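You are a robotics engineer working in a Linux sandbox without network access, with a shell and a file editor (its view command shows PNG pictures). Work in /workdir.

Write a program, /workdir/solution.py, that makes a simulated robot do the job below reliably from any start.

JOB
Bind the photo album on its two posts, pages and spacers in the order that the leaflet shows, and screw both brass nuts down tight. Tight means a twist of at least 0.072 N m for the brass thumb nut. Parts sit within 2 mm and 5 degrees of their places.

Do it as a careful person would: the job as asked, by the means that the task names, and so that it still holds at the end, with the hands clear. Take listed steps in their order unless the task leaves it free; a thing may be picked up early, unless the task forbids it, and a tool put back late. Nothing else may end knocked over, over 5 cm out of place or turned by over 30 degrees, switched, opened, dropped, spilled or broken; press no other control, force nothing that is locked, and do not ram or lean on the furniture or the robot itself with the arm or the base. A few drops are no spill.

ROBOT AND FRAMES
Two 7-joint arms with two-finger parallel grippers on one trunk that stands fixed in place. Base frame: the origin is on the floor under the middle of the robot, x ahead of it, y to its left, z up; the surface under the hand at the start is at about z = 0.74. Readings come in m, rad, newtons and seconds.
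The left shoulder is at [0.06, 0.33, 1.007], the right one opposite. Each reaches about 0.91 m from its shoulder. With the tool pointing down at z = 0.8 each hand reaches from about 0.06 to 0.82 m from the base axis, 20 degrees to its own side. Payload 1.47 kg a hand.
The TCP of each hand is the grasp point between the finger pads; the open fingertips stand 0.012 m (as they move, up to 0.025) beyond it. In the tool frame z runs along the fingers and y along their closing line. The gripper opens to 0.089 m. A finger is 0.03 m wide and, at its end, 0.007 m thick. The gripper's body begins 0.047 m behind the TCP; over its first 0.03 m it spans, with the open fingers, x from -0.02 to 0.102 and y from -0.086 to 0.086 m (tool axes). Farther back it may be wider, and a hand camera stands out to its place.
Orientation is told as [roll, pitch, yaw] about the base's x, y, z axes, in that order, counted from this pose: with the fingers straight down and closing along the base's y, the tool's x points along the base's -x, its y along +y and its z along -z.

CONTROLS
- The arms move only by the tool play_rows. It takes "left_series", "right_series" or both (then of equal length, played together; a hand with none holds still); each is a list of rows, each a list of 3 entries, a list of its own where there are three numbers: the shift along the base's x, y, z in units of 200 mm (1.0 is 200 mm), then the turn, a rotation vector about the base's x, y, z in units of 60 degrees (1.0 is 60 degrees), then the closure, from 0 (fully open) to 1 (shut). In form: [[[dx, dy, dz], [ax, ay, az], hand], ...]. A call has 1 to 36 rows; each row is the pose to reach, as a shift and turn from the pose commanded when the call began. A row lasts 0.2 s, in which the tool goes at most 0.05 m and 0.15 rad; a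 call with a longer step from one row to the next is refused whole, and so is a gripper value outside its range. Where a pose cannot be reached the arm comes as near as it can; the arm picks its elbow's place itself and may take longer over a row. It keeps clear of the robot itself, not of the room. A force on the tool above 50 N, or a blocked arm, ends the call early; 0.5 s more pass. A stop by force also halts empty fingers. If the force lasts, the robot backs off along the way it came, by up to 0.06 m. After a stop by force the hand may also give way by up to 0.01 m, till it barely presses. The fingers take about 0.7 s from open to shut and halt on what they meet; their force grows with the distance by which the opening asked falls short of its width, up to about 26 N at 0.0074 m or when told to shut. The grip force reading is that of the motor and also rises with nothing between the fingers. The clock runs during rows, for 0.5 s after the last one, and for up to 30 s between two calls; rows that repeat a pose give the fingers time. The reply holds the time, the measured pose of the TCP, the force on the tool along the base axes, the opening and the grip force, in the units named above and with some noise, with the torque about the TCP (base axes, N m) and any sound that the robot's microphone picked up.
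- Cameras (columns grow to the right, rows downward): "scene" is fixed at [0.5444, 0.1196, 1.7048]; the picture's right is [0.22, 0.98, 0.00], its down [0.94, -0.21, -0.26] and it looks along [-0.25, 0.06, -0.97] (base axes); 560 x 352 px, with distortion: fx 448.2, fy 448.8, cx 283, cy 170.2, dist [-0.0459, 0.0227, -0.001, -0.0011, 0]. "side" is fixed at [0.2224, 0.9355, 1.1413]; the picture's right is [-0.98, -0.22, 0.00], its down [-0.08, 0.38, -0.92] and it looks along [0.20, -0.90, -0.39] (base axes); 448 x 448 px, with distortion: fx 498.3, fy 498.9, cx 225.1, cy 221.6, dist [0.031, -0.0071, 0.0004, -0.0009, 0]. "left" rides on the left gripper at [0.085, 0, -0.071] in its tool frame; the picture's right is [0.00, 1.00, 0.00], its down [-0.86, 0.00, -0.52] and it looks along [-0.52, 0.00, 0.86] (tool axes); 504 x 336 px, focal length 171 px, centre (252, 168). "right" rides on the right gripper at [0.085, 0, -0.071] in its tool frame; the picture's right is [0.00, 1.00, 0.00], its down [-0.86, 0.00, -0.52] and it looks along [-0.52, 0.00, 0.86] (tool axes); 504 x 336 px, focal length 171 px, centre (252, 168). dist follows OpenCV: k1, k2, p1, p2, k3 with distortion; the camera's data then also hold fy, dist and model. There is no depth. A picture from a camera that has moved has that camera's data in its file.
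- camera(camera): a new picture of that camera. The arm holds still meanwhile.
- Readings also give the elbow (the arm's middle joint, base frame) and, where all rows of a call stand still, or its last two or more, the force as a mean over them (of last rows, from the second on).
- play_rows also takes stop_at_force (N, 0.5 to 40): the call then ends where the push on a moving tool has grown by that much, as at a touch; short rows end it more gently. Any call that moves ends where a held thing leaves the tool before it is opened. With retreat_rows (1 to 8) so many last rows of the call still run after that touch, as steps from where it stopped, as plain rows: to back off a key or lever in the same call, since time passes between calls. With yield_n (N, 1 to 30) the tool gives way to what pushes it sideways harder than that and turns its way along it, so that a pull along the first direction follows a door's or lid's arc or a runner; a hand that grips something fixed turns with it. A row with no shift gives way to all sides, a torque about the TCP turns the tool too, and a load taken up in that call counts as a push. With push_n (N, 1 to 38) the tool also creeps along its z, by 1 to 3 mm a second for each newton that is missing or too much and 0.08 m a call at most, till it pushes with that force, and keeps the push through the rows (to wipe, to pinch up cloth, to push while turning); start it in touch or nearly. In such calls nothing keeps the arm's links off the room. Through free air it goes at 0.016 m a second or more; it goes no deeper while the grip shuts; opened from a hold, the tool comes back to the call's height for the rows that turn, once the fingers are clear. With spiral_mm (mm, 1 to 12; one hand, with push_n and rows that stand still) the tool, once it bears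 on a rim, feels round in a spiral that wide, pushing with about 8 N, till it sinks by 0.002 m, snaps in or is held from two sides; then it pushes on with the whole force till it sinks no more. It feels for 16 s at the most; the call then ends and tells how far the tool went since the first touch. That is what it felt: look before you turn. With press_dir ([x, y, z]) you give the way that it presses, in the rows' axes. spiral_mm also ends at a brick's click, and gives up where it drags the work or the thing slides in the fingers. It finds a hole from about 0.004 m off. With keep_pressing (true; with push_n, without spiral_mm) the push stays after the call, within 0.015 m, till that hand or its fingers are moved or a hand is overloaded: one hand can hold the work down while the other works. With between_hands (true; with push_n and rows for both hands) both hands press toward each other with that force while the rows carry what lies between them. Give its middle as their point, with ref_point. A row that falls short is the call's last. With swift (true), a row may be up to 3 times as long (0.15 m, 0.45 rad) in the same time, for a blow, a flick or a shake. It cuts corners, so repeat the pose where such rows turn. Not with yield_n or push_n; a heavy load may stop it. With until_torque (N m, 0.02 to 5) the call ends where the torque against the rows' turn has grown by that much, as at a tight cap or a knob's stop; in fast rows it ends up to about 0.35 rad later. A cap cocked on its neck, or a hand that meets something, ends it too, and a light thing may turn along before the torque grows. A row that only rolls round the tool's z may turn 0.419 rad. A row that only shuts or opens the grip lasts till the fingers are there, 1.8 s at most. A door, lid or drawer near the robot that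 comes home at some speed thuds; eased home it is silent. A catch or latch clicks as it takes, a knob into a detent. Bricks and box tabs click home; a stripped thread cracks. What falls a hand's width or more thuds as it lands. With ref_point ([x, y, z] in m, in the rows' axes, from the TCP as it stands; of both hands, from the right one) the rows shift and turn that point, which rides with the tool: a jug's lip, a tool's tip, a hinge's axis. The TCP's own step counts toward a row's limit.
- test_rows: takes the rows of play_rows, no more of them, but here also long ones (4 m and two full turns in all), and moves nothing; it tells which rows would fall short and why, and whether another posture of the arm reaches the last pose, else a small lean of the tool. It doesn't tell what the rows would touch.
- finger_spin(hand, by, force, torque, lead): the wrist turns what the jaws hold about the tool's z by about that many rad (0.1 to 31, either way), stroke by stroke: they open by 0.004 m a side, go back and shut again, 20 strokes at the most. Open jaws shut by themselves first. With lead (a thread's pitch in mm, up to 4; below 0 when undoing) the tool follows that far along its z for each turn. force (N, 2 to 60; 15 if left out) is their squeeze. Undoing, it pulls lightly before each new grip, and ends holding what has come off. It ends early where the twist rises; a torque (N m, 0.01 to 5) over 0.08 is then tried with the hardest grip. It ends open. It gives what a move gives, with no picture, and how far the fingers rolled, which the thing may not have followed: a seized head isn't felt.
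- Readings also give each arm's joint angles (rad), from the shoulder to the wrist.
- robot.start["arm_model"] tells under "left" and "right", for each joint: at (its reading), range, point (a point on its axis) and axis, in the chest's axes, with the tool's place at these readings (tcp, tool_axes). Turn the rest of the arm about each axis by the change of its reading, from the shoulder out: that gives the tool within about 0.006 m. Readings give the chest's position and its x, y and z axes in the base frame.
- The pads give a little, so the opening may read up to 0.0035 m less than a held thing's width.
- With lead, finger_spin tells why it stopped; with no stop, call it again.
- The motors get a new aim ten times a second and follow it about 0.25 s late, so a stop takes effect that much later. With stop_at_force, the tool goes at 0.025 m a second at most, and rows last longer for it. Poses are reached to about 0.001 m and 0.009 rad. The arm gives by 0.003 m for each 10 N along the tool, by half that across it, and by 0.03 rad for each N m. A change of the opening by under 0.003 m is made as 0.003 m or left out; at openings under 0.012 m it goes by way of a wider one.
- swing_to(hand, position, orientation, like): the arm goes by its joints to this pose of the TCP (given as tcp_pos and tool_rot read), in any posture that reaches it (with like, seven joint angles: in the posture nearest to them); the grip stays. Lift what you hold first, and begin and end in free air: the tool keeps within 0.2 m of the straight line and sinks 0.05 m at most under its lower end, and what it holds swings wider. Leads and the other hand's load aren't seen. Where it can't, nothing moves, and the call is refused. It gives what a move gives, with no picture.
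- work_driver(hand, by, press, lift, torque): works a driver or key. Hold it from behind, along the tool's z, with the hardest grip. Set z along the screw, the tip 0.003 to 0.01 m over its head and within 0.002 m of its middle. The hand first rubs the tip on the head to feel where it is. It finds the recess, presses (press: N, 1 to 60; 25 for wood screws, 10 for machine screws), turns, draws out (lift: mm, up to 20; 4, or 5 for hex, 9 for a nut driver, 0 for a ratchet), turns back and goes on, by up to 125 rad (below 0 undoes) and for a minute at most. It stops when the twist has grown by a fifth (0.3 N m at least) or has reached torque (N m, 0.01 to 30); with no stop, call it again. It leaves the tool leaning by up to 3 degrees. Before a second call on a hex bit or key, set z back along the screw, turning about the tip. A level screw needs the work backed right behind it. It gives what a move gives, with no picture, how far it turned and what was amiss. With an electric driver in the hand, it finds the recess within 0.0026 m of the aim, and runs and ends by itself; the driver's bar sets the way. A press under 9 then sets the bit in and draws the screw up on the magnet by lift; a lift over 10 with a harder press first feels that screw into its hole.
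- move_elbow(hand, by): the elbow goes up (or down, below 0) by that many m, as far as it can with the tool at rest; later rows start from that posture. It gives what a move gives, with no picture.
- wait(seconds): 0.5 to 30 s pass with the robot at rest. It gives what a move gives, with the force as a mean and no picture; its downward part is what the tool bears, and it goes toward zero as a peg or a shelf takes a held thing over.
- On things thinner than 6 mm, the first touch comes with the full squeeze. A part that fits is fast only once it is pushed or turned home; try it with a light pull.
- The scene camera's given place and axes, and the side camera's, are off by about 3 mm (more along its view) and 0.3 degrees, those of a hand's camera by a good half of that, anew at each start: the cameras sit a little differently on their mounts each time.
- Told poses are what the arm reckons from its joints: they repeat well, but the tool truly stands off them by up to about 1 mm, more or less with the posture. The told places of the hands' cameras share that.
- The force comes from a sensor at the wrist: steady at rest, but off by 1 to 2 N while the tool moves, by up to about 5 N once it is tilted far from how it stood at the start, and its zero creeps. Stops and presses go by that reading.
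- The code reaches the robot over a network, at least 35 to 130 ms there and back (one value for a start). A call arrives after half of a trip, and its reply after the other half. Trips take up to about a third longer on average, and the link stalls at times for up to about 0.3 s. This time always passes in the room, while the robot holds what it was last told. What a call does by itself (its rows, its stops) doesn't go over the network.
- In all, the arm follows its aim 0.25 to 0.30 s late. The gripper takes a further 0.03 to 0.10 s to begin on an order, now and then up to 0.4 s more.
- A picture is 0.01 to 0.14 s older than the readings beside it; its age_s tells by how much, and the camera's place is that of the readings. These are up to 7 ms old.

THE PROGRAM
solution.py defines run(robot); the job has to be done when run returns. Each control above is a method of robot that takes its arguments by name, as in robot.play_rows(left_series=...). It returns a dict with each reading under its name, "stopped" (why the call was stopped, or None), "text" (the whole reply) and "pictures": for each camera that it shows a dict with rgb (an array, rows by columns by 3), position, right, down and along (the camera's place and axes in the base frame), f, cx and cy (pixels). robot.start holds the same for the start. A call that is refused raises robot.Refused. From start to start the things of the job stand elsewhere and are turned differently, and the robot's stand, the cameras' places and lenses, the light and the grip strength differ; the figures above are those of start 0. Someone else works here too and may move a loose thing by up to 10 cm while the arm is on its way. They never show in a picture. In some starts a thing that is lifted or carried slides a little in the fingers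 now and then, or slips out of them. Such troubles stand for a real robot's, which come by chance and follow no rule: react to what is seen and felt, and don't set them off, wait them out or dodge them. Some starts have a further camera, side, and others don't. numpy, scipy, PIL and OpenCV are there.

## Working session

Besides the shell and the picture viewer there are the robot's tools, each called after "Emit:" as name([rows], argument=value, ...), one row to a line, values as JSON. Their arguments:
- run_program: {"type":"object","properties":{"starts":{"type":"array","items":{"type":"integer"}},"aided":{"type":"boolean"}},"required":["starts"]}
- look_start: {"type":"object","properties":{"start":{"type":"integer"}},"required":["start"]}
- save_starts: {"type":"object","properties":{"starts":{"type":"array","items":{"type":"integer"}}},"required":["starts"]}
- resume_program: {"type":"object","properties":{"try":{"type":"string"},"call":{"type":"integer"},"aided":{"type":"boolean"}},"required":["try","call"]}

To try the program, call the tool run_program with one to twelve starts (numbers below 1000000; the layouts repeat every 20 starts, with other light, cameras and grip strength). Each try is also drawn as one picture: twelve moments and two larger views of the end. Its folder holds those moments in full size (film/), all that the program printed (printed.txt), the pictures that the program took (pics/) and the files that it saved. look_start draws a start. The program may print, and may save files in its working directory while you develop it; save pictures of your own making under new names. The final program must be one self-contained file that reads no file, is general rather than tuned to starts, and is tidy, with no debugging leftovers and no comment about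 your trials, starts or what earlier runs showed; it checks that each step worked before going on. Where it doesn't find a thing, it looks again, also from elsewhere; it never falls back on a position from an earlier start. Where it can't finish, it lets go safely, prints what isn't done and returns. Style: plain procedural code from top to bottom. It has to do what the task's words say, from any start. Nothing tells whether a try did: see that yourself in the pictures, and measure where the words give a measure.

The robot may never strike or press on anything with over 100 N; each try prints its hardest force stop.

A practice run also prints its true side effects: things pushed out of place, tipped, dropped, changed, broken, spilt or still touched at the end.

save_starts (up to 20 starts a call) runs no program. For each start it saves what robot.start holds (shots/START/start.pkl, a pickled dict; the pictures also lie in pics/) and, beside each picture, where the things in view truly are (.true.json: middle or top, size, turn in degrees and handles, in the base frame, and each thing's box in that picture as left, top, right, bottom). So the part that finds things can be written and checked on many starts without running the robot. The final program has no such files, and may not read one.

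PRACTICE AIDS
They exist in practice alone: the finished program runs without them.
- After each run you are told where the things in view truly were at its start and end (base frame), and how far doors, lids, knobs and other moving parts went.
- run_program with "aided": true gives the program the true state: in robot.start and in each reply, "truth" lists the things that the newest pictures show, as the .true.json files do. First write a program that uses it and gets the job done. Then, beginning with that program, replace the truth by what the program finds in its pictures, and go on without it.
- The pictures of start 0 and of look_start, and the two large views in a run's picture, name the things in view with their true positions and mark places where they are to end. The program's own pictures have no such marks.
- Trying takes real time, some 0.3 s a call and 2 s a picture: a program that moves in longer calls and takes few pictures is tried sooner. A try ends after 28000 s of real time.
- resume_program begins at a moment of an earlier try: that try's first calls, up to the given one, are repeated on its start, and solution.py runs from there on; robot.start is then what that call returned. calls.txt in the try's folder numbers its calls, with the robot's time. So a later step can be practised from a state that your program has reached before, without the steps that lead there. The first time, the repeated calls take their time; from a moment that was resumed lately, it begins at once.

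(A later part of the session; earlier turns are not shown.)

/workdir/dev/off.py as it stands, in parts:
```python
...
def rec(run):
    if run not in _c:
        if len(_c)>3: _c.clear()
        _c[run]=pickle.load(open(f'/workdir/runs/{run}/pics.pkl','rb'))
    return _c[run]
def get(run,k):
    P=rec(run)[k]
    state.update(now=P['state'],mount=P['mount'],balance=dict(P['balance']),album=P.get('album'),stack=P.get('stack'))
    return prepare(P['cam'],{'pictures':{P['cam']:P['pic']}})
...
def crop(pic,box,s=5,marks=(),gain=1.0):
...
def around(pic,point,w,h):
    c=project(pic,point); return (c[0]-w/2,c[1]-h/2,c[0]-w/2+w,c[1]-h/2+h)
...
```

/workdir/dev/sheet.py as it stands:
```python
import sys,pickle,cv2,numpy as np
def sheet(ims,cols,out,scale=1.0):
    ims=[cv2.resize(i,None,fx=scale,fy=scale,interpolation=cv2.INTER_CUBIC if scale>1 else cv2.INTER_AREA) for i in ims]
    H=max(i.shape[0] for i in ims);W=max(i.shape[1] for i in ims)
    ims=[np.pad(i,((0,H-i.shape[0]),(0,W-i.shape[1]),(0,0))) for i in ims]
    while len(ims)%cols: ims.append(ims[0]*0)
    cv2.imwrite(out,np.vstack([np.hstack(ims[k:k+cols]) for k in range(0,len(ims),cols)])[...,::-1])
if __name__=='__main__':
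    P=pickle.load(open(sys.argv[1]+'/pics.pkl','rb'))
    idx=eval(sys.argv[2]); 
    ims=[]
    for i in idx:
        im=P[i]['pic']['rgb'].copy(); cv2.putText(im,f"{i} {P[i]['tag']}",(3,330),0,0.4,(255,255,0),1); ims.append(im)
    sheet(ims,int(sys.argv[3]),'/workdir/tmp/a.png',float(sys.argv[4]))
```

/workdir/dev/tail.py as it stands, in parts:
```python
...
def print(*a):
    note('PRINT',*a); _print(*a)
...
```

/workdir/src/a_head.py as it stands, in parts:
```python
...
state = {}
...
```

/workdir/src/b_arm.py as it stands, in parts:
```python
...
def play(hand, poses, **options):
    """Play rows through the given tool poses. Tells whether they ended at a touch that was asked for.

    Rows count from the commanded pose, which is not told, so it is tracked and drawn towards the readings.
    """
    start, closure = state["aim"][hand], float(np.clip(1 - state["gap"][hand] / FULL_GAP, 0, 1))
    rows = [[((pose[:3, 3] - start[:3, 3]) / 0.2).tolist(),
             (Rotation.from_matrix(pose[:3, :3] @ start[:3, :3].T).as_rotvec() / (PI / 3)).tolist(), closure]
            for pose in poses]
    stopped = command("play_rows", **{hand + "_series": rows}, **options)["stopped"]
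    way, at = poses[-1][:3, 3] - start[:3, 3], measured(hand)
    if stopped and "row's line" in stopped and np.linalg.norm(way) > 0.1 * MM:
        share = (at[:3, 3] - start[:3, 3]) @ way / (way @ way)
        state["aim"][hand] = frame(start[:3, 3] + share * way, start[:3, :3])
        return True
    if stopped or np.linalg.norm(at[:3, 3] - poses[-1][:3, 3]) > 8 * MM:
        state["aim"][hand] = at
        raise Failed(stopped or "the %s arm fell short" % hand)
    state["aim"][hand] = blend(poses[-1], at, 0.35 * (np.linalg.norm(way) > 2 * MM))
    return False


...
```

View /workdir/runs/041_start47/film.png

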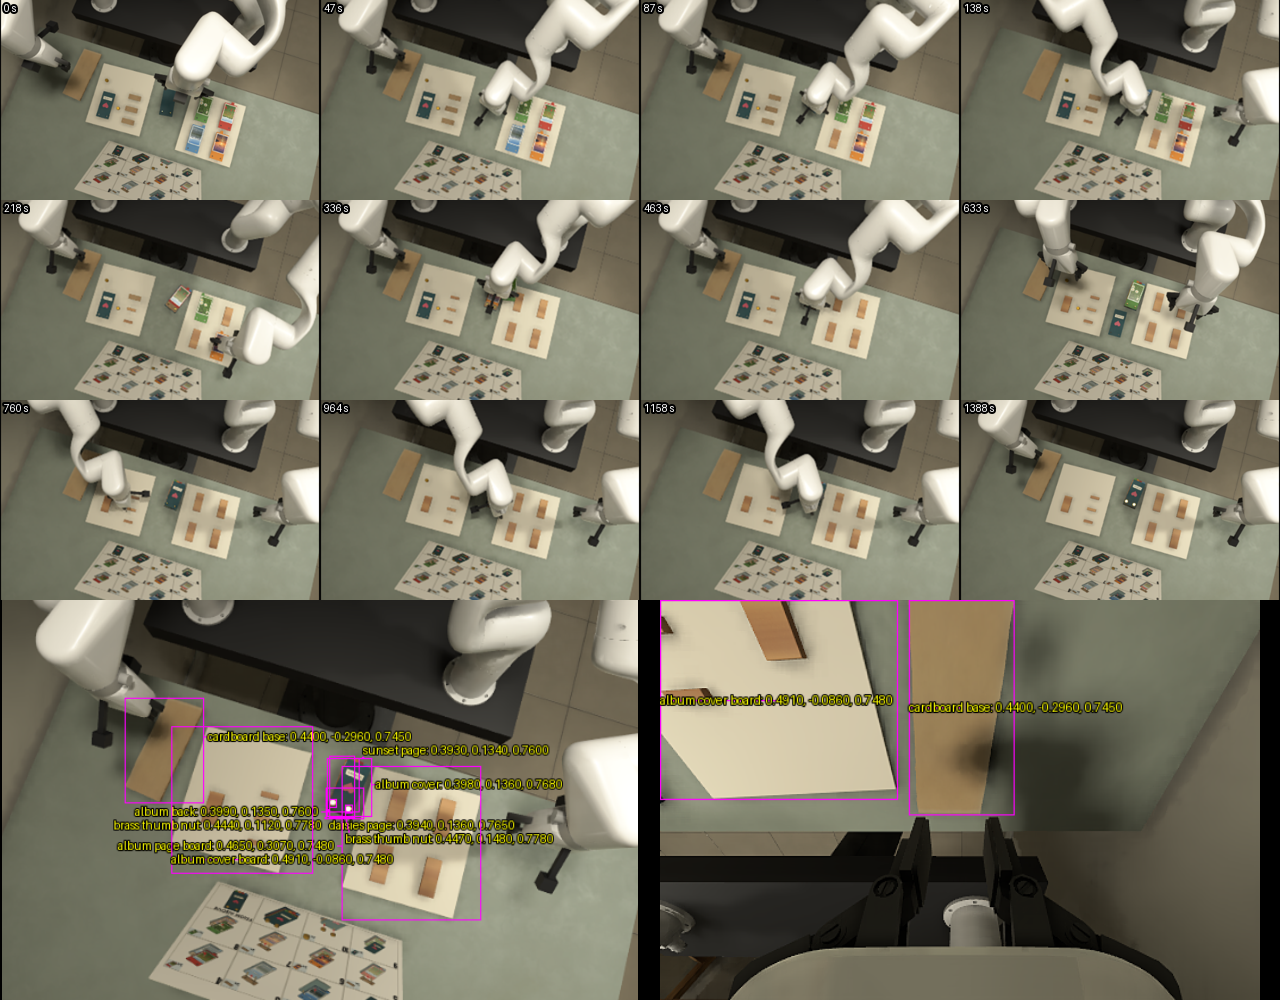

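```bash
cd /workdir && sed -n '360,470p' runs/041_start47/log.txt | sed -E 's/play_rows //; s/move<move</m</; s/ j3=.*j7=[-0-9.]+//; s/ T\[[^]]*\]//' | cut -c1-215
```

```text
232 t311.8 m<grasp<pick_part<add_part  L p[469.6, -27.4, 820.0] r[-0.002, 0.002, -3.086] F[0.0, 0.0, -0.1] w66.0 g0.2 E[0.6, -0.1, 0.1]
233 t313.2 m<grasp<pick_part<add_part  L p[469.4, -27.0, 789.4] r[-0.002, 0.002, -3.086] F[0.0, 0.1, -0.2] w66.0 g0.0 E[0.4, 0.3, -0.2]
234 t315.6 m<lower<grasp<pick_part<add_part {'stop_at_force': 3.0} L p[469.0, -27.2, 775.2] r[-0.002, 0.002, -3.086] F[-0.1, -0.1, 0.0] w66.0 g0.1 E[-0.1, -0.0, 0.6]
235 t317.0 set_gap<grasp<pick_part<add_part  L p[469.0, -27.2, 775.2] r[-0.002, 0.002, -3.086] F[-0.4, 0.1, 0.1] w58.8 g0.1 E[-0.1, -0.0, 0.4]
236 t318.9 set_gap<grasp<pick_part<add_part  L p[469.0, -27.2, 775.2] r[-0.002, 0.002, -3.086] F[-0.2, 0.0, 0.2] w56.0 g21.1 E[-0.1, -0.0, 0.4]
# grasp ['left'] -> None
237 t318.9 camera look<pick_part<add_part {'camera': 'left'} PIC56
# fit_held ['spacer'] -> ([0.1, -0.1, 18.5] yaw -180.0 lean 2.0, 0.9667) | true [468.0, -27.0, 758.0] yaw 3.0 lean 0.0 tilt 2
238 t320.9 m<rise<carry<view_from<thread_on  L p[468.6, -27.1, 833.5] r[-0.002, 0.002, -3.086] F[-0.2, -0.1, -0.1] w56.0 g21.1 E[-0.5, 0.1, 0.0]
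239 t323.3 m<carry<view_from<thread_on<add_part  L p[413.0, 140.2, 833.9] r[0.037, 0.005, 3.079] F[-0.3, -0.2, -0.3] w56.0 g20.8 E[0.2, 0.1, 0.4]
240 t323.3 camera look<view_from<thread_on<add_part {'camera': 'left'} PIC57
241 t324.6 m<carry<view_from<thread_on<add_part  L p[413.1, 140.4, 806.9] r[0.035, 0.005, 3.079] F[0.0, 0.2, 0.0] w56.0 g20.1 E[0.3, 0.3, -0.6]
242 t324.6 camera look<view_from<thread_on<add_part {'camera': 'left'} PIC58
# fit_held ['spacer'] -> ([0.1, -0.0, 18.6] yaw -180.0 lean 2.2, 0.7833) | true [412.0, 140.0, 790.0] yaw -4.0 lean 0.0 tilt 0
# fit_album [] -> ([453.7, 137.4, 740.0] yaw -3.0 lean 0.0, 0.8485) | true [452.9, 137.5, 760.0] yaw -3.0 lean 0.0 tilt 0
243 t326.3 m<thread_on<add_part  L p[453.3, 137.8, 802.3] r[0.037, 0.024, 3.095] F[-0.1, 0.1, -0.2] w56.0 g20.7 E[0.0, -0.2, -0.2]
244 t330.7 m<lower<thread_on<add_part {'stop_at_force': 3.0} L p[453.8, 137.6, 781.8] r[0.035, 0.024, 3.094] F[-0.3, 0.0, 2.0] w56.0 g20.9 E[0.5, -0.3, 1.5]
# probe spacer [0. 0.] [ 0.6 -0.4] 23.3 ok
245 t332.1 set_gap<let_go<thread_on<add_part  L p[453.2, 137.7, 780.5] r[0.035, 0.024, 3.094] F[0.1, 0.0, 0.1] w66.0 g0.1 E[-0.3, -0.1, -0.4]
246 t333.6 m<rise<let_go<thread_on<add_part  L p[453.5, 138.5, 824.5] r[0.035, 0.024, 3.094] F[0.1, 0.1, -0.3] w66.0 g0.1 E[0.0, 0.7, -0.5]
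# thread_on ['left', 'spacer'] -> None
247 t334.6 m<travel<look_along<find_on_posts<attempt  L p[443.2, 137.5, 830.0] r[0.002, 0.002, 3.086] F[0.2, 0.0, 0.1] w88.8 g0.0 E[-0.5, -0.4, 0.0]
248 t334.6 camera look<look_along<find_on_posts<attempt<add_part {'camera': 'left'} PIC59
249 t335.8 m<travel<look_along<find_on_posts<attempt  L p[398.1, 140.6, 830.1] r[0.002, 0.002, 3.086] F[0.1, -0.1, 0.1] w88.8 g0.1 E[-0.7, 0.3, 0.1]
250 t335.8 camera look<look_along<find_on_posts<attempt<add_part {'camera': 'left'} PIC60
# seated spacer [1.6, -0.0, 4.8] yaw -0.3 lean 0.8 0.7068965517241379 0.8943225 [[0.748, 0.751], [0.754, 0.757], [0.759, 0.762]] 0.7587954897541176
# find_on_posts ['left', 'spacer'] -> [455.3, 137.3, 763.6] yaw -3.3 lean 0.8 | true [453.0, 137.0, 755.0] yaw -1.0 lean 0.0 tilt 0
# is_seated ['spacer'] -> True
# is_seated ['spacer'] -> True
251 t339.6 m<rise<swing<travel<centre_on  L p[398.5, 140.5, 875.2] r[0.0, -0.005, 3.086] F[-0.1, 0.1, 0.0] w88.8 g0.0 E[-0.0, 0.1, 0.2]
252 t341.1 swing_to swing<travel<centre_on<find_part<attempt<locate  L p[409.9, 280.1, 875.3] r[0.002, 0.002, 3.14] F[0.0, -0.2, -0.3] w88.8 g0.0
253 t342.3 m<travel<centre_on<find_part<attempt  L p[410.0, 279.7, 840.1] r[0.0, 0.0, 3.14] F[0.1, 0.2, 0.1] w88.8 g0.0 E[-0.0, -0.3, 0.1]
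254 t342.3 camera look<centre_on<find_part<attempt<locate<locate_clear {'camera': 'left'} PIC61
255 t344.4 m<travel<centre_on<find_part<attempt  L p[340.5, 196.7, 840.0] r[-0.002, 0.003, -3.009] F[0.0, 0.1, 0.3] w88.8 g0.0 E[-0.0, 0.5, 0.0]
256 t344.4 camera look<centre_on<find_part<attempt<locate<locate_clear {'camera': 'left'} PIC62
# centre_on ['left', 'green'] -> (pic, [400.0, 202.0, 755.8] yaw 7.5 lean 0.0)
257 t346.0 m<find_part<attempt<locate<locate_clear  L p[373.3, 198.8, 819.8] r[-0.002, -0.005, -2.967] F[-0.2, 0.1, -0.1] w88.8 g0.1 E[0.3, -0.3, -0.2]
258 t346.0 camera look<find_part<attempt<locate<locate_clear<add_part {'camera': 'left'} PIC63
# find green [397.7, 203.6, 757.5] yaw 10.4 lean 0.3 0.8071428571428572
# find_part ['left', 'green'] -> [397.7, 203.6, 757.5] yaw 10.4 lean 0.3 | true [396.2, 203.0, 753.0] yaw 10.0 lean 0.0 tilt 6
# locate ['green'] -> (left, [397.7, 203.6, 757.5] yaw 10.4 lean 0.3)
259 t347.2 m<grasp<pick_part<add_part  L p[385.9, 201.9, 819.9] r[-0.002, -0.004, -2.959] F[-0.2, 0.3, 0.1] w66.0 g0.1 E[-0.0, 0.4, -0.0]
260 t348.4 m<grasp<pick_part<add_part  L p[386.0, 201.3, 790.7] r[-0.002, -0.002, -2.959] F[0.2, 0.1, 0.1] w66.0 g0.0 E[0.1, -0.2, -0.1]
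261 t350.3 m<lower<grasp<pick_part<add_part {'stop_at_force': 3.0} L p[386.6, 201.2, 782.2] r[0.0, -0.002, -2.96] F[-0.7, 0.8, 1.1] w66.0 g0.1 STOP:stopped in row 7 (left hand): the force on the tool changed by as m
# grasp ['left'] FAILED the fingers came down on something
# PRINT The green: the fingers came down on something.
262 t351.7 set_gap<let_go<attempt<put_down<return_part<add_part  L p[386.6, 201.2, 782.2] r[0.0, -0.002, -2.96] F[-0.2, 0.4, 0.1] w76.0 g0.0 E[0.7, -0.2, 0.0]
263 t353.3 m<rise<let_go<attempt<put_down  L p[385.6, 201.0, 825.1] r[0.002, 0.002, -2.96] F[-0.2, 0.0, 0.1] w76.0 g0.0 E[-0.3, -0.4, 0.1]
264 t354.7 m<travel<look_along<find_on_posts<attempt  L p[443.7, 138.0, 829.6] r[0.0, 0.0, 3.095] F[-0.1, 0.0, 0.0] w88.8 g0.1 E[0.0, 0.1, -0.4]
265 t354.7 camera look<look_along<find_on_posts<attempt<add_part {'camera': 'left'} PIC64
266 t355.9 m<travel<look_along<find_on_posts<attempt  L p[398.8, 140.5, 830.2] r[0.002, 0.002, 3.086] F[-0.1, 0.1, 0.0] w88.8 g0.0 E[0.0, 0.2, 0.2]
267 t355.9 camera look<look_along<find_on_posts<attempt<add_part {'camera': 'left'} PIC65
# seated green [0.0, 0.0, 0.0] yaw 0.0 lean 0.0 0.0 0.0 [] 0.7617954897541176
# find_on_posts ['left', 'green'] -> None
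268 t357.2 m<travel<look_along<measure_album<refind_album  L p[443.5, 138.3, 829.6] r[0.0, 0.0, 3.087] F[-0.1, 0.0, 0.4] w88.8 g0.1 E[-0.2, 0.4, -0.4]
269 t357.2 camera look<look_along<measure_album<refind_album<add_part {'camera': 'left'} PIC66
270 t358.5 m<travel<look_along<measure_album<refind_album  L p[399.4, 140.5, 830.2] r[0.002, 0.002, 3.086] F[-0.1, -0.1, 0.0] w88.8 g0.0 E[0.6, 0.2, 0.2]
271 t358.5 camera look<look_along<measure_album<refind_album<add_part {'camera': 'left'} PIC67
# fit_album [] -> ([453.8, 137.2, 739.9] yaw -2.8 lean 0.0, 0.8106) | true [452.9, 137.5, 760.0] yaw -3.0 lean 0.0 tilt 0
# measure_album ['left'] -> True
272 t359.8 m<travel<look_along<find_on_posts<add_part  L p[443.9, 137.7, 829.6] r[0.0, 0.0, 3.095] F[-0.2, 0.3, 0.0] w88.8 g0.0 E[0.1, -0.0, -0.4]
273 t359.8 camera look<look_along<find_on_posts<add_part {'camera': 'left'} PIC68
274 t361.0 m<travel<look_along<find_on_posts<add_part  L p[399.2, 140.0, 830.0] r[0.002, 0.002, 3.095] F[-0.1, 0.2, -0.2] w88.8 g0.0 E[0.3, 0.1, 0.0]
275 t361.0 camera look<look_along<find_on_posts<add_part {'camera': 'left'} PIC69
# seated green [0.0, 0.0, 0.0] yaw 0.0 lean 0.0 0.0 0.0 [] 0.7616542932878333
# find_on_posts ['left', 'green'] -> None
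276 t364.5 m<travel<centre_on<find_part<attempt  L p[338.9, 192.4, 839.6] r[0.003, 0.003, -2.962] F[-0.1, 0.0, 0.1] w88.8 g0.0 E[-0.5, -0.1, -0.4]
277 t364.5 camera look<centre_on<find_part<attempt<locate<locate_clear {'camera': 'left'} PIC70
# centre_on ['left', 'green'] -> (pic, [396.4, 201.4, 748.0] yaw 7.5 lean 0.0)
278 t366.0 m<find_part<attempt<locate<locate_clear  L p[373.2, 196.8, 819.5] r[0.0, 0.0, -2.95] F[0.0, -0.1, 0.3] w88.8 g0.0 E[0.3, -0.4, -0.5]
279 t366.0 camera look<find_part<attempt<locate<locate_clear<add_part {'camera': 'left'} PIC71
# find green [397.5, 203.4, 755.9] yaw 10.5 lean 0.2 0.8357142857142857
# find_part ['left', 'green'] -> [397.5, 203.4, 755.9] yaw 10.5 lean 0.2 | true [396.2, 203.0, 753.0] yaw 10.0 lean 0.0 tilt 6
# locate ['green'] -> (left, [397.5, 203.4, 755.9] yaw 10.5 lean 0.2)
280 t367.2 m<rise<travel<lay_clear<locate_clear  L p[372.6, 196.8, 824.9] r[0.002, 0.0, -2.95] F[-0.3, 0.1, -0.1] w88.8 g0.1 E[-0.4, -0.2, -0.1]
281 t368.4 m<travel<lay_clear<locate_clear<add_part  L p[353.1, 195.5, 825.0] r[0.002, 0.0, -2.958] F[-0.2, 0.1, 0.3] w88.8 g0.0 E[-0.2, 0.3, 0.0]
282 t369.8 set_gap<straddle<lay_clear<locate_clear<add_part  L p[353.2, 195.4, 825.0] r[0.002, 0.0, -2.958] F[0.0, 0.1, 0.1] w66.0 g0.1 E[-0.0, 0.1, 0.0]
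283 t371.1 m<straddle<lay_clear<locate_clear<add_part  L p[354.2, 190.6, 799.5] r[-0.242, -0.003, -2.956] F[-0.1, 0.1, 0.0] w66.0 g0.0 E[0.1, 0.0, 0.4]
284 t373.0 m<lower<straddle<lay_clear<locate_clear {'stop_at_force': 3.0} L p[354.2, 190.9, 790.9] r[-0.241, -0.003, -2.956] F[0.0, -0.1, 0.1] w66.0 g0.1 STOP:stopped in row 7 (left hand): the force on the tool chan
285 t374.0 m<rise<straddle<lay_clear<locate_clear  L p[354.0, 190.0, 798.6] r[-0.241, -0.003, -2.956] F[-0.1, 0.2, 0.1] w66.0 g0.2 E[-0.2, -0.6, -0.5]
286 t375.6 m<straddle<lay_clear<locate_clear<add_part  L p[352.4, 200.3, 798.7] r[0.239, -0.002, -2.96] F[-0.1, 0.0, 0.1] w66.0 g0.0 E[-0.0, 0.5, -0.4]
287 t378.0 m<lower<straddle<lay_clear<locate_clear {'stop_at_force': 3.0} L p[352.4, 200.0, 784.3] r[0.237, -0.002, -2.96] F[-0.7, 0.0, 0.6] w66.0 g0.2 STOP:stopped in row 9 (left hand): the force on the tool change
288 t379.1 m<rise<straddle<lay_clear<locate_clear  L p[352.1, 200.3, 799.3] r[0.237, -0.002, -2.96] F[0.0, 0.0, 0.0] w66.0 g0.1 E[-0.3, 0.3, 0.2]
# floors [762.2 755.8]
289 t380.3 m<grasp<lay_clear<locate_clear<add_part  L p[353.3, 197.0, 799.0] r[0.091, -0.002, -2.96] F[-0.4, 0.3, 0.0] w66.0 g0.0 E[0.4, -0.1, -0.2]
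290 t381.3 m<grasp<lay_clear<locate_clear<add_part  L p[353.2, 197.3, 795.9] r[0.091, -0.002, -2.96] F[0.0, 0.2, 0.0] w66.0 g0.0 E[0.3, 0.2, 0.2]
291 t384.0 m<lower<grasp<lay_clear<locate_clear {'stop_at_force': 3.0} L p[353.0, 196.8, 779.2] r[0.091, -0.002, -2.96] F[-0.1, 0.1, 0.6] w66.0 g0.3 STOP:stopped in row 11 (left hand): the force on the tool changed 
292 t385.0 m<grasp<lay_clear<locate_clear<add_part  L p[352.8, 197.0, 780.2] r[0.091, -0.002, -2.96] F[-0.1, 0.1, -0.1] w66.0 g0.0 E[-0.1, -0.1, 0.1]
293 t386.4 set_gap<grasp<lay_clear<locate_clear<add_part  L p[353.1, 196.9, 780.5] r[0.092, 0.004, -2.96] F[-0.6, -0.3, 1.2] w59.2 g0.5 E[0.2, -0.2, 0.4]
294 t387.7 set_gap<grasp<lay_clear<locate_clear<add_part  L p[354.8, 195.8, 783.4] r[0.094, 0.009, -2.96] F[-1.3, -1.0, 8.0] w49.6 g3.0 E[1.9, -1.3, 3.3]
# grasp ['left'] FAILED the fingers missed what they were to take
# PRINT The green: the fingers missed what they were to take.
295 t389.9 set_gap<let_go<attempt<put_down<lay_clear<locate_clear  L p[354.6, 196.1, 783.9] r[0.094, 0.009, -2.96] F[-0.3, 0.2, -0.1] w59.2 g0.0 E[1.7, -1.0, 3.8]
296 t391.5 m<rise<let_go<attempt<put_down  L p[352.8, 197.2, 825.3] r[0.087, 0.002, -2.958] F[-0.1, 0.1, -0.1] w59.2 g0.0 E[-0.1, 0.1, 0.3]
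297 t394.4 m<travel<centre_on<find_part<attempt  L p[338.3, 192.1, 839.7] r[0.0, 0.002, -2.957] F[-0.4, 0.2, -0.1] w88.8 g0.1 E[-0.2, -0.3, -0.3]
298 t394.4 camera look<centre_on<find_part<attempt<locate<locate_clear {'camera': 'left'} PIC72
# centre_on ['left', 'green'] -> (pic, [399.5, 201.4, 755.9] yaw 7.5 lean 0.0)
299 t395.9 m<find_part<attempt<locate<locate_clear  L p[373.6, 198.6, 819.9] r[-0.002, -0.001, -2.965] F[-0.2, 0.0, 0.1] w88.8 g0.0 E[-0.3, -0.1, -0.1]
300 t395.9 camera look<find_part<attempt<locate<locate_clear<add_part {'camera': 'left'} PIC73
# find green [398.7, 203.3, 756.6] yaw 10.4 lean 0.3 0.7642857142857142
# find_part ['left', 'green'] -> [398.7, 203.3, 756.6] yaw 10.4 lean 0.3 | true [397.2, 203.0, 753.0] yaw 10.0 lean 0.0 tilt 5
# locate ['green'] -> (left, [398.7, 203.3, 756.6] yaw 10.4 lean 0.3)
301 t397.1 m<rise<travel<lay_clear<locate_clear  L p[373.8, 198.6, 825.6] r[-0.002, 0.0, -2.965] F[-0.2, 0.0, -0.4] w88.8 g0.0 E[0.0, -0.1, 0.6]
302 t398.3 m<travel<lay_clear<locate_clear<add_part  L p[315.0, 187.7, 824.9] r[-0.002, 0.0, -2.959] F[0.0, 0.1, -0.1] w88.8 g0.0 E[-0.1, -0.3, -0.1]
303 t399.7 set_gap<straddle<lay_clear<locate_clear<add_part  L p[315.2, 187.7, 825.0] r[-0.002, 0.0, -2.959] F[-0.3, 0.2, -0.1] w66.0 g0.0 E[0.1, -0.2, 0.0]
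304 t401.1 m<straddle<lay_clear<locate_clear<add_part  L p[316.0, 182.8, 799.0] r[-0.237, 0.004, -2.96] F[-0.1, 0.0, 0.1] w66.0 g0.1 E[0.0, -0.6, -0.1]
305 t405.1 m<lower<straddle<lay_clear<locate_clear {'stop_at_force': 3.0} L p[316.1, 183.2, 768.4] r[-0.235, 0.002, -2.96] F[0.2, 0.2, -0.2] w66.0 g0.0 STOP:stopped in row 17 (left hand): the force on the tool chang
306 t406.7 m<rise<straddle<lay_clear<locate_clear  L p[316.1, 182.7, 798.9] r[-0.235, 0.004, -2.96] F[-0.1, 0.0, 0.1] w66.0 g0.0 E[0.1, -0.5, -0.2]
307 t408.3 m<straddle<lay_clear<locate_clear<add_part  L p[314.6, 193.2, 799.2] r[0.236, 0.002, -2.964] F[-0.1, -0.1, -0.2] w66.0 g0.1 E[0.3, 0.6, 0.1]
308 t412.5 m<lower<straddle<lay_clear<locate_clear {'stop_at_force': 3.0} L p[314.4, 192.6, 768.3] r[0.234, 0.0, -2.964] F[-0.5, 0.4, 1.5] w66.0 g1.2 STOP:stopped in row 18 (left hand): the force on the tool changed
309 t414.1 m<rise<straddle<lay_clear<locate_clear  L p[314.4, 192.5, 799.0] r[0.243, 0.002, -2.964] F[-0.1, 0.4, -0.2] w66.0 g0.1 E[0.0, -0.3, -0.1]
```

```bash
cd /workdir && cat dev/off.py && grep -nE "capped|nut_lift|probe nut|PRINT|examine_nut" runs/041_start45/log.txt | grep '#' | cut -c1-200 | awk '!/probe nut/ || (++n%4==1)' | head -40
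```

```text
"""offline harness: exec src, load recorded pictures"""
import sys,glob,pickle,time,os
sys.path.insert(0,'/workdir/dev')
for f in sorted(glob.glob('/workdir/src/[a-z]_*.py')): exec(compile(open(f).read(),f,'exec'))
from sheet import sheet
np.set_printoptions(precision=2,suppress=True,linewidth=200)
NAME={'blue':'lake page','red':'poppies page','orange':'sunset page','green':'daisies page','spacer':'spacer strip','cover':'album cover','back':'album back'}
_c={}
def rec(run):
    if run not in _c:
        if len(_c)>3: _c.clear()
        _c[run]=pickle.load(open(f'/workdir/runs/{run}/pics.pkl','rb'))
    return _c[run]
def get(run,k):
    P=rec(run)[k]
    state.update(now=P['state'],mount=P['mount'],balance=dict(P['balance']),album=P.get('album'),stack=P.get('stack'))
    return prepare(P['cam'],{'pictures':{P['cam']:P['pic']}})
def tposes(part):
    out=[]
    for t in state['now'].get('truth') or []:
        if t['name']==NAME.get(part,'brass thumb nut'):
            off={'page':52,'spacer':0,'cover':47,'back':47}.get(kind_of(part),0)
            T=flat(t['centre'],np.radians(t['yaw']+90)); out.append((flat(place_of(T,(off,0,0)),yaw_of(T)),t))
    return out
def crop(pic,box,s=5,marks=(),gain=1.0):
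    x0,y0,x1,y1=[int(v) for v in box]
    im=cv2.copyMakeBorder(pic['rgb'],200,200,200,200,cv2.BORDER_CONSTANT)[y0+200:y1+200,x0+200:x1+200]
    im=np.uint8(np.clip(255*(im/255.)**(1/gain),0,255))
    im=cv2.resize(im,None,fx=s,fy=s,interpolation=cv2.INTER_CUBIC)
    for pts,col in marks:
        for p in project(pic,pts).reshape(-1,2):
            cv2.circle(im,(int(((p[0]-x0+0.5)*s-0.5)*16),int(((p[1]-y0+0.5)*s-0.5)*16)),14,col,-1,cv2.LINE_AA,4)
    return im
def around(pic,point,w,h):
    c=project(pic,point); return (c[0]-w/2,c[1]-h/2,c[0]-w/2+w,c[1]-h/2+h)
def show(p): return f"{(p[:3,3]*1e3).round(1).tolist()} yaw {np.degrees(yaw_of(p)):.1f} roll {np.degrees(p[2,1]):.1f} pitch {np.degrees(-p[2,0]):.1f}"
def eye_of(pic,pose): return place_of(np.linalg.inv(pose),pic['position']/MM)/MM
341:# PRINT The green: stopped in row 6 (left hand): the held thing left the tool; the commanded pose is now the measured one.
466:# examine_nut ['right'] -> ([361.2, -160.4, 754.7] yaw -0.0 lean 0.0, (pic, pic, pic)) | true [361.0, -160.0, 754.0] yaw -48.0 lean 0.0 tilt 0
489:# PRINT A nut: test drop.
504:# capped [-1.0, 1.3, 0.4] yaw 0.0 lean 0.0 0.40860215053763443 0.30652216
505:# nut_lift [] -> None
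509:# examine_nut ['right'] -> None
525:# examine_nut ['right'] -> ([313.7, 23.6, 754.7] yaw -0.0 lean 0.0, (pic, pic, pic)) | true [314.0, 24.0, 754.0] yaw 10.0 lean 0.0 tilt 0
544:# probe nut (0, 0) -3.8
561:# probe nut (0, 0.8) -3.7
582:# probe nut (-1.6, 0) -3.9
601:# PRINT A nut: the nut did not go over the post.
624:# capped [-0.1, 0.1, 7.2] yaw -0.0 lean 0.0 0.3763440860215054 0.43334973
625:# nut_lift [] -> None
640:# examine_nut ['right'] -> ([361.3, -18.9, 754.7] yaw -0.0 lean 0.0, (pic, pic, pic)) | true [361.0, -18.0, 754.0] yaw 12.0 lean 0.0 tilt 0
659:# probe nut (0, 0) 7.2
680:# probe nut (0, 0.8) 6.8
705:# probe nut (-1.6, 0) 6.4
725:# PRINT A nut: the nut did not go over the post.
747:# capped [-0.3, 1.1, 8.5] yaw 0.0 lean 0.0 0.3010752688172043 0.4187991
748:# nut_lift [] -> None
763:# examine_nut ['right'] -> ([361.0, -18.7, 754.7] yaw -0.0 lean 0.0, (pic, pic, pic)) | true [361.0, -18.0, 754.0] yaw 13.0 lean 0.0 tilt 0
782:# probe nut (0, 0) 6.5
803:# probe nut (0, 0.8) 6.9
828:# probe nut (-1.6, 0) 6.5
848:# PRINT A nut: the nut did not go over the post.
870:# capped [0.2, 0.1, 8.9] yaw -0.0 lean 0.0 0.3548387096774194 0.4480399
871:# nut_lift [] -> None
886:# examine_nut ['right'] -> ([361.5, -18.9, 754.7] yaw -0.0 lean 0.0, (pic, pic, pic)) | true [361.0, -18.0, 754.0] yaw 13.0 lean 0.0 tilt 0
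905:# probe nut (0, 0) 7.4
926:# probe nut (0, 0.8) 7.5
951:# probe nut (-1.6, 0) 6.4
971:# PRINT A nut: the nut did not go over the post.
993:# capped [-1.9, 1.4, 3.9] yaw -0.0 lean 0.0 0.3870967741935484 0.4902383
994:# nut_lift [] -> None
995:# PRINT Could not screw on the first nut: it could not be screwed on.
996:# PRINT Not done: screw on the first nut; screw on the second nut; tighten the first nut; tighten the second nut.
```

```bash
cd /workdir && sed -n '240,360p' runs/041_start47/log.txt | sed -E 's/play_rows //; s/move<move</m</; s/ j3=.*j7=[-0-9.]+//; s/ T\[[^]]*\]//; s/ r\[[^]]*\]//; s/ E\[[^]]*\]//' | grep -vE "camera|set_gap" | cut -c1-185
```

```text
# seated spacer [1.5, -0.4, 0.8] yaw 0.5 lean 0.8 0.8793103448275862 0.9979123 [[0.748, 0.751], [0.754, 0.757]] 0.7533012922886012
# find_on_posts ['left', 'spacer'] -> [457.7, 141.1, 754.1] yaw -19.4 lean 0.8 | true [456.0, 141.0, 755.0] yaw -20.0 lean 0.0 tilt 0
# is_seated ['spacer'] -> True
# is_seated ['spacer'] -> True
157 t215.1 m<rise<swing<travel<centre_on  L p[404.8, 160.6, 875.2] F[-0.2, -0.1, -0.2] w88.8 g0.1
158 t217.8 swing_to swing<travel<centre_on<find_part<attempt<locate  L p[547.9, 389.9, 875.5] F[0.0, -0.3, -0.1] w88.8 g0.0
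159 t219.0 m<travel<centre_on<find_part<attempt  L p[547.6, 389.6, 839.7] F[-0.1, -0.1, 0.1] w88.8 g0.0
# centre_on ['left', 'orange'] -> (pic, [605.5, 390.0, 755.8] yaw -0.0 lean 0.0)
161 t220.5 m<find_part<attempt<locate<locate_clear  L p[580.9, 391.7, 820.3] F[0.0, 0.1, -0.1] w88.8 g0.0
# find orange [605.8, 390.8, 756.2] yaw 0.3 lean 0.3 0.9857142857142858
# find_part ['left', 'orange'] -> [605.8, 390.8, 756.2] yaw 0.3 lean 0.3 | true [605.0, 390.0, 759.0] yaw -0.0 lean 0.0 tilt 0
# locate ['orange'] -> (left, [605.8, 390.8, 756.2] yaw 0.3 lean 0.3)
163 t222.3 m<grasp<pick_part<add_part  L p[594.1, 390.9, 819.8] F[-0.4, 0.3, 0.2] w66.0 g0.2
164 t223.6 m<grasp<pick_part<add_part  L p[594.1, 390.3, 789.5] F[0.2, 0.0, -0.1] w66.0 g0.1
165 t226.0 m<lower<grasp<pick_part<add_part {'stop_at_force': 3.0} L p[593.7, 390.8, 774.3] F[0.0, -0.3, 0.2] w66.0 g0.1
# grasp ['left'] -> None
# fit_held ['orange'] -> ([12.2, -0.1, 18.3] yaw -180.0 lean 0.4, 0.9773) | true [605.0, 390.0, 759.0] yaw -0.0 lean 0.0 tilt 0
169 t231.4 m<rise<carry<view_from<thread_on  L p[593.9, 390.4, 833.0] F[-0.1, 0.1, -0.4] w56.0 g20.3
170 t234.6 m<carry<view_from<thread_on<add_part  L p[407.0, 159.7, 833.4] F[0.3, -0.1, -0.3] w56.0 g20.7
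# droop [] -> 0.5236
# thread_on ['left', 'orange'] FAILED it has slid in the fingers
# PRINT The orange: it has slid in the fingers.
172 t237.9 m<carry<attempt<return_part<add_part  L p[593.8, 391.0, 833.1] F[-0.2, -0.5, -0.5] w56.0 g20.2
173 t240.4 m<carry<attempt<return_part<add_part  L p[593.5, 390.7, 782.5] F[0.0, -0.1, -0.3] w54.8 g20.1
174 t241.9 m<lower<attempt<put_down<return_part {'stop_at_force': 3.0} L p[593.9, 390.5, 776.8] F[0.0, 0.0, -0.3] w54.8 g19.3 STOP:stopped in row 5 (left hand): the force on the tool ch
176 t245.1 m<rise<let_go<attempt<put_down  L p[593.8, 390.4, 824.8] F[0.0, -0.2, -0.2] w64.4 g0.0
177 t246.5 m<rise<swing<travel<look_along  L p[593.6, 390.4, 875.2] F[-0.1, -0.4, 0.0] w88.4 g0.0
178 t248.8 swing_to swing<travel<look_along<find_on_posts<attempt<add_part  L p[446.6, 144.8, 875.0] F[0.0, -0.6, 0.1] w88.4 g0.1
179 t250.0 m<travel<look_along<find_on_posts<attempt  L p[446.8, 145.4, 829.9] F[-0.1, 0.0, -0.1] w88.4 g0.1
181 t251.2 m<travel<look_along<find_on_posts<attempt  L p[405.0, 161.0, 829.9] F[0.2, 0.0, -0.4] w88.4 g0.0
# seated orange [0.2, -0.4, -0.2] yaw 4.3 lean 1.1 0.06521739130434782 0.024153806 [] 0.7563012922886012
# find_on_posts ['left', 'orange'] -> None
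183 t252.6 m<travel<look_along<measure_album<refind_album  L p[447.6, 145.6, 829.9] F[-0.2, -0.2, -0.1] w88.4 g0.0
185 t253.8 m<travel<look_along<measure_album<refind_album  L p[404.6, 160.4, 829.8] F[-0.1, -0.3, -0.3] w88.4 g0.1
# fit_album [] -> ([452.9, 136.9, 740.1] yaw -3.5 lean 0.0, 0.7955) | true [451.9, 136.7, 760.0] yaw -4.0 lean 0.0 tilt 0
# measure_album ['left'] -> True
187 t255.3 m<travel<look_along<find_on_posts<add_part  L p[442.6, 137.4, 830.0] F[-0.3, -0.2, -0.7] w88.4 g0.1
189 t256.6 m<travel<look_along<find_on_posts<add_part  L p[398.1, 139.8, 830.3] F[0.1, -0.2, -0.3] w88.4 g0.1
# seated orange [0.6, 2.3, -2.7] yaw -1.2 lean 0.6 0.30434782608695654 0.20839304 [] 0.7564839850836996
# find_on_posts ['left', 'orange'] -> None
191 t260.0 m<rise<swing<travel<centre_on  L p[397.8, 139.9, 875.3] F[-0.2, 0.0, -0.3] w88.4 g0.1
192 t262.6 swing_to swing<travel<centre_on<find_part<attempt<locate  L p[545.8, 390.6, 875.5] F[0.1, 0.0, -0.1] w88.4 g0.1
193 t263.8 m<travel<centre_on<find_part<attempt  L p[545.6, 390.9, 839.9] F[-0.1, 0.3, -0.4] w88.4 g0.0
# centre_on ['left', 'orange'] -> (pic, [601.5, 390.7, 748.0] yaw -0.0 lean 0.0)
195 t265.3 m<find_part<attempt<locate<locate_clear  L p[577.5, 391.7, 820.4] F[-0.1, -0.1, 0.0] w88.4 g0.1
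# find orange [603.2, 391.0, 752.2] yaw -1.3 lean 0.7 0.7928571428571428
# find_part ['left', 'orange'] -> [603.2, 391.0, 752.2] yaw -1.3 lean 0.7 | true [603.0, 391.1, 757.0] yaw -1.0 lean 0.0 tilt 12
# locate ['orange'] -> (left, [603.2, 391.0, 752.2] yaw -1.3 lean 0.7)
197 t266.5 m<grasp<pick_part<add_part  L p[590.9, 391.1, 820.3] F[-0.2, 0.1, -0.1] w65.6 g0.0
198 t267.9 m<grasp<pick_part<add_part  L p[591.4, 391.1, 785.3] F[-0.3, -0.1, -0.1] w65.6 g0.0
199 t270.9 m<lower<grasp<pick_part<add_part {'stop_at_force': 3.0} L p[591.5, 391.5, 767.8] F[-0.9, 0.0, 0.8] w65.6 g0.1 STOP:stopped in row 12 (left hand): the force on the tool change
200 t271.9 m<grasp<pick_part<add_part  L p[591.5, 391.5, 768.7] F[-0.3, -0.1, 0.1] w65.6 g0.1
# grasp ['left'] -> None
# fit_held ['orange'] -> ([11.3, -0.2, 16.2] yaw -179.9 lean 8.9, 0.6818) | true [603.0, 391.1, 757.0] yaw -1.0 lean 0.0 tilt 12
204 t277.1 m<rise<carry<view_from<thread_on  L p[591.9, 391.9, 831.1] F[-0.1, 0.2, -0.4] w55.2 g20.3
205 t280.5 m<carry<view_from<thread_on<add_part  L p[401.6, 138.2, 830.7] F[-0.2, 0.2, 0.0] w55.2 g20.6
# droop [] -> 0
207 t282.0 m<carry<view_from<thread_on<add_part  L p[402.0, 137.1, 804.5] F[0.2, 0.1, -0.4] w55.2 g20.2
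# droop [] -> 0
# fit_held ['orange'] -> ([11.5, -0.0, 16.5] yaw -179.9 lean 10.1, 0.75) | true [412.9, 139.3, 791.0] yaw -3.0 lean 0.0 tilt 2
# fit_album [] -> ([453.0, 137.0, 740.0] yaw -3.6 lean 0.0, 0.7727) | true [451.9, 136.7, 760.0] yaw -4.0 lean 0.0 tilt 0
209 t283.8 m<thread_on<add_part  L p[440.8, 134.8, 800.3] F[-0.1, -0.1, -0.5] w55.2 g19.9
210 t287.2 m<lower<thread_on<add_part {'stop_at_force': 3.0} L p[441.3, 134.4, 783.9] F[0.0, 0.4, 0.3] w55.2 g19.7 STOP:stopped in row 15 (left hand): the force on the tool changed by a
# probe orange [0. 0.] [ 0.2 -0.4] 27.7 shoulder
211 t288.2 m<rise<thread_on<add_part  L p[441.1, 134.6, 785.9] F[-0.1, 0.1, 0.1] w55.2 g19.8
212 t289.2 m<thread_on<add_part  L p[440.9, 134.6, 785.8] F[-0.2, 0.1, -0.3] w55.2 g19.7
213 t290.7 m<lower<thread_on<add_part {'stop_at_force': 3.0} L p[440.6, 134.5, 783.5] F[-0.3, 0.2, 0.2] w55.2 g20.3 STOP:stopped in row 5 (left hand): the force on the tool changed by a
# probe orange [-0.48  0.  ] [-0.6 -0.3] 27.3 shoulder
214 t291.7 m<rise<thread_on<add_part  L p[440.7, 134.5, 785.8] F[-0.2, 0.2, -0.1] w55.2 g19.8
215 t292.6 m<thread_on<add_part  L p[441.4, 134.8, 785.9] F[-0.5, 0.1, 0.0] w55.2 g19.9
216 t294.1 m<lower<thread_on<add_part {'stop_at_force': 3.0} L p[441.4, 134.5, 783.8] F[0.0, 0.1, 0.1] w55.2 g20.4 STOP:stopped in row 4 (left hand): the force on the tool changed by as
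# probe orange [0.48 0.  ] [ 0.2 -0.3] 27.6 shoulder
217 t295.0 m<rise<thread_on<add_part  L p[442.1, 135.4, 785.9] F[-0.2, 0.3, -0.3] w55.2 g19.8
218 t296.0 m<thread_on<add_part  L p[441.1, 135.2, 786.7] F[0.0, 0.1, -0.2] w55.2 g20.0
219 t297.4 m<lower<thread_on<add_part {'stop_at_force': 3.0} L p[440.9, 134.5, 783.9] F[-0.4, 0.0, 0.0] w55.2 g19.7 STOP:stopped in row 4 (left hand): the force on the tool changed by a
# probe orange [0. 0.] [-0.3 -0.3] 27.7 shoulder
221 t300.4 m<rise<let_go<thread_on<add_part  L p[441.2, 135.0, 824.9] F[0.2, 0.3, 0.1] w65.2 g0.0
# thread_on ['left', 'orange'] -> None
222 t301.6 m<travel<look_along<find_on_posts<attempt  L p[443.3, 138.0, 829.8] F[-0.1, 0.2, -0.4] w88.8 g0.1
224 t302.8 m<travel<look_along<find_on_posts<attempt  L p[397.9, 140.7, 829.9] F[-0.1, -0.1, -0.2] w88.8 g0.0
# seated orange [1.6, 0.2, 1.4] yaw 0.2 lean 1.9 0.6521739130434783 1.0 [[0.757, 0.763]] 0.7563507841708366
# find_on_posts ['left', 'orange'] -> [454.6, 137.1, 757.8] yaw -3.5 lean 1.9 | true [451.9, 137.3, 760.0] yaw -3.0 lean 0.0 tilt 1
# is_seated ['orange'] -> True
# is_seated ['orange'] -> True
226 t304.9 m<rise<swing<travel<centre_on  L p[398.3, 140.8, 875.4] F[0.0, 0.6, 0.0] w88.8 g0.1
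227 t308.2 swing_to swing<travel<centre_on<find_part<attempt<locate  L p[407.7, -27.2, 874.9] F[-0.1, 0.3, -0.2] w88.8 g0.0
228 t309.3 m<travel<centre_on<find_part<attempt  L p[407.3, -27.7, 840.4] F[0.0, 0.2, -0.4] w88.8 g0.0
# shows_posts [] -> 0.09537
# shows_posts [] -> 0.09537
# centre_on ['left', 'spacer'] -> (pic, [469.5, -27.5, 755.8] yaw -0.0 lean 0.0)
230 t310.6 m<find_part<attempt<locate<locate_clear  L p[443.5, -28.0, 819.7] F[-0.3, 0.4, 0.0] w88.8 g0.1
# find spacer [469.0, -27.3, 756.3] yaw 3.3 lean 0.4 0.823170731707317
# find_part ['left', 'spacer'] -> [469.0, -27.3, 756.3] yaw 3.3 lean 0.4 | true [468.0, -27.0, 757.0] yaw 3.0 lean 0.0 tilt 0
# locate ['spacer'] -> (left, [469.0, -27.3, 756.3] yaw 3.3 lean 0.4)
232 t311.8 m<grasp<pick_part<add_part  L p[469.6, -27.4, 820.0] F[0.0, 0.0, -0.1] w66.0 g0.2
```

```bash
cd /workdir && cat > tmp/t1.py <<'EOF'
exec(open('/workdir/dev/off.py').read())
run='041_start45'
ims=[]
for k in (82,83,84,88):
    p=get(run,k); ims.append(crop(p,around(p,state['album'][:3,3]+[0,0,0.03],200,150),3))
    print(k,rec(run)[k]['tag'])
cv2.imwrite('/workdir/tmp/a.png',cv2.cvtColor(np.vstack([np.hstack(ims[:2]),np.hstack(ims[2:])]),cv2.COLOR_RGB2BGR))
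EOF
python3 tmp/t1.py
```

```text
82 319 look<look_along<nut_lift<add_nut
83 321 look<look_along<nut_lift<add_nut
84 324 look<examine_nut<attempt<locate_nut<fetch_nut<add_nut
88 346 look<put_on_post<add_nut
```

View /workdir/tmp/a.png

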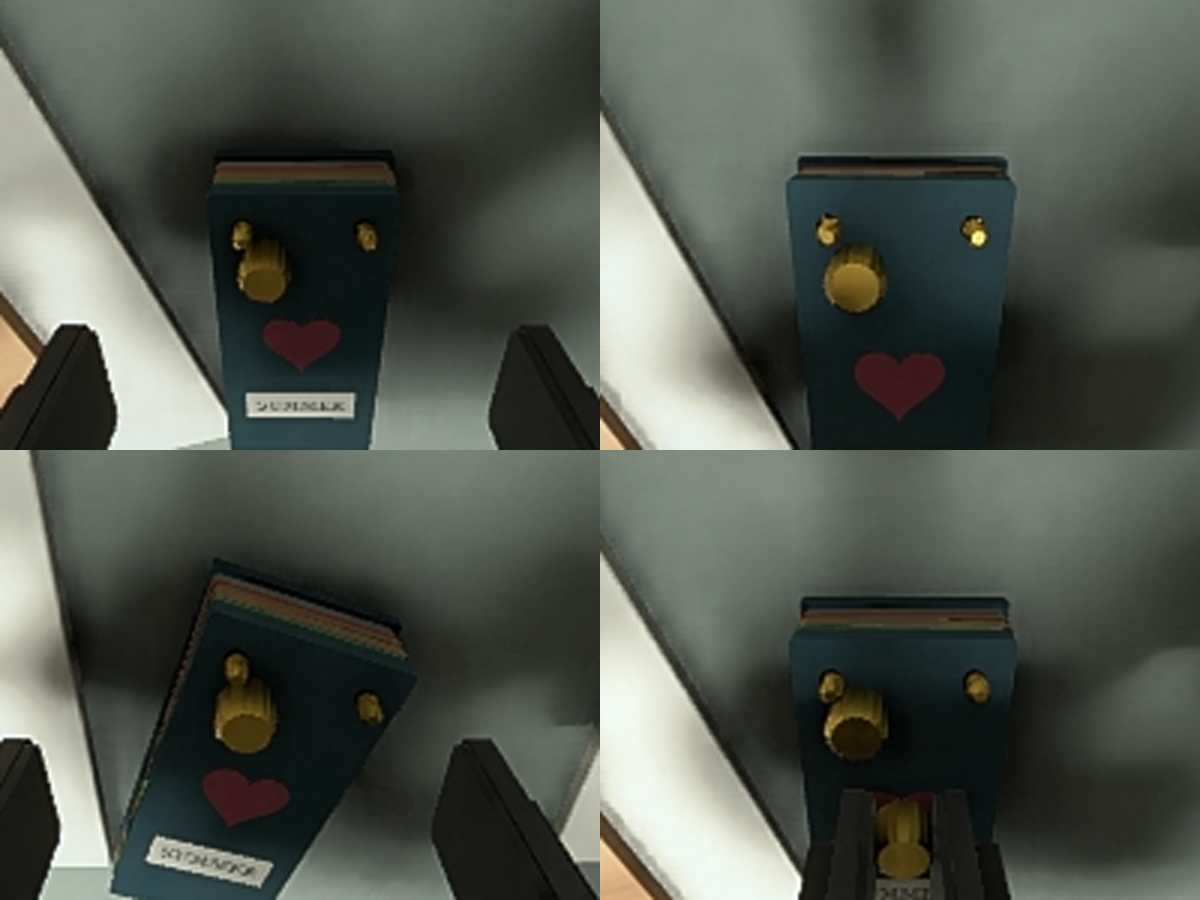

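```bash
cd /workdir && for f in runs/0{2[5-9],3*,41}_start*/log.txt; do grep -HE "left the tool|slid in" $f | grep -E "^[^ ]*:[0-9]+ t|PRINT.*slid" | sed -E 's/runs.//; s/.log.txt//; s/play_rows //; s/ r\[.*STOP:stopped//; s/\(.*hand.*//' | cut -c1-170; done 2>/dev/null | head -60
```

```text
025_start12:252 t354.4 move<carry<put_on_post<add_nut  R p[481.8, 154.5, 816.2] in row 12 
031_start3:145 t196.9 move<rise<carry<thread_on<add_part  L p[491.8, 440.3, 806.8] in row 5 
031_start9:373 t738.5 move<rise<carry<set_nut_down<fetch_nut<add_nut  R p[365.6, -138.3, 814.8] in row 5 
032_start14:22 t32.9 move<rise<carry<move_album<place_album<set_out  L p[379.3, 19.1, 805.6] in row 4 
032_start14:35 t50.2 move<carry<move_album<place_album<set_out  L p[394.9, 32.9, 805.6] in row 11 
032_start8:# PRINT The blue: it has slid in the fingers.
032_start8:# PRINT The blue: it has slid in the fingers.
033_start11:227 t307.9 move<rise<carry<view_from<thread_on<add_part  L p[456.5, 329.6, 839.0] in row 7 
033_start11:285 t376.0 move<rise<carry<view_from<thread_on<add_part  R p[570.0, -88.6, 855.2] in row 10 
033_start14:49 t68.2 move<thread_on<add_part  L p[389.7, 48.7, 801.3] in row 4 
033_start14:390 t683.0 move<rise<carry<set_nut_down<fetch_nut<add_nut  R p[284.1, -298.8, 814.7] in row 6 
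033_start15:23 t35.9 move<carry<move_album<place_album<set_out  L p[346.5, 119.0, 804.8] in row 6 
033_start15:255 t353.6 move<rise<carry<view_from<thread_on<add_part  R p[519.3, -140.4, 827.8] in row 7 
033_start15:320 t439.3 move<carry<put_on_post<add_nut  R p[355.9, 85.0, 815.8] in row 6 
033_start15:355 t483.9 move<carry<set_nut_down<fetch_nut<add_nut  R p[358.3, -31.3, 814.9] in row 9 
033_start8:247 t327.9 move<rise<carry<view_from<thread_on<add_part  R p[570.9, -89.7, 831.9] in row 7 
034_start21:288 t363.7 move<move<carry<view_from<thread_on<add_part  L p[530.0, 324.9, 834.2] in row 2 
034_start21:478 t599.8 move<move<carry<view_from<thread_on<add_part  R p[386.7, 60.1, 836.6] in row 12 
036_start22:61 t87.2 move<rise<carry  L p[496.9, 225.7, 833.2] in row 8 
037_start21:62 t89.6 move<carry  L p[492.3, 269.0, 832.9] in row 5 
038_start24:191 t276.9 move<rise  L p[658.4, 96.5, 781.7] in row 3 
039_start24:20 t28.1 move<carry<move_album<place_album<set_out  L p[523.7, 143.6, 805.7] in row 6 
039_start24:62 t75.0 move<rise<carry  L p[643.5, 279.9, 815.5] in row 5 
039_start24:108 t138.4 set_gap<grasp<lay_clear<lay_clear<locate_clear  L p[503.1, 212.5, 779.5] in row 3 
039_start24:207 t285.7 move<rise<carry  L p[647.9, 102.2, 806.3] in row 6 
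039_start25:186 t283.1 move<rise<carry  L p[411.6, 152.5, 816.8] in row 6 
039_start25:237 t358.0 move<carry<lay_clear<lay_clear<locate_clear  L p[508.3, 174.1, 832.6] in row 5 
039_start26:19 t26.9 move<rise<carry<move_album<place_album<set_out  L p[421.1, 154.2, 805.1] in row 4 
039_start26:122 t168.8 move<carry<lay_clear<lay_clear<locate_clear  L p[453.7, 177.3, 833.1] in row 5 
039_start26:320 t486.9 move<carry<lay_clear<lay_clear<locate_clear  L p[454.0, 148.7, 832.3] in row 6 
039_start29:132 t198.7 move<rise<carry<lay_clear<lay_clear<locate_clear  L p[338.2, 177.5, 793.9] in row 3 
039_start29:225 t343.5 set_gap<grasp<lay_clear<lay_clear<locate_clear  L p[393.4, 300.1, 778.3] in row 3 
041_start44:249 t339.2 move<move<rise<carry<view_from<thread_on  R p[633.6, -139.4, 812.2] in row 5 
041_start45:213 t300.6 move<move<rise<carry<view_from<thread_on  L p[406.7, 330.2, 830.8] in row 6 
041_start46:19 t26.7 move<move<rise<carry<move_album<place_album  L p[421.2, 152.8, 805.4] in row 4 
041_start46:# PRINT The red: it has slid in the fingers.
041_start47:# PRINT The orange: it has slid in the fingers.
041_start47:363 t494.7 move<move<carry<view_from<thread_on<add_part  R p[472.3, 27.6, 835.3] in row 9 
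041_start47:450 t610.0 move<move<carry<lay_clear<locate_clear<add_part  L p[557.6, 125.9, 833.4] in row 12 
```

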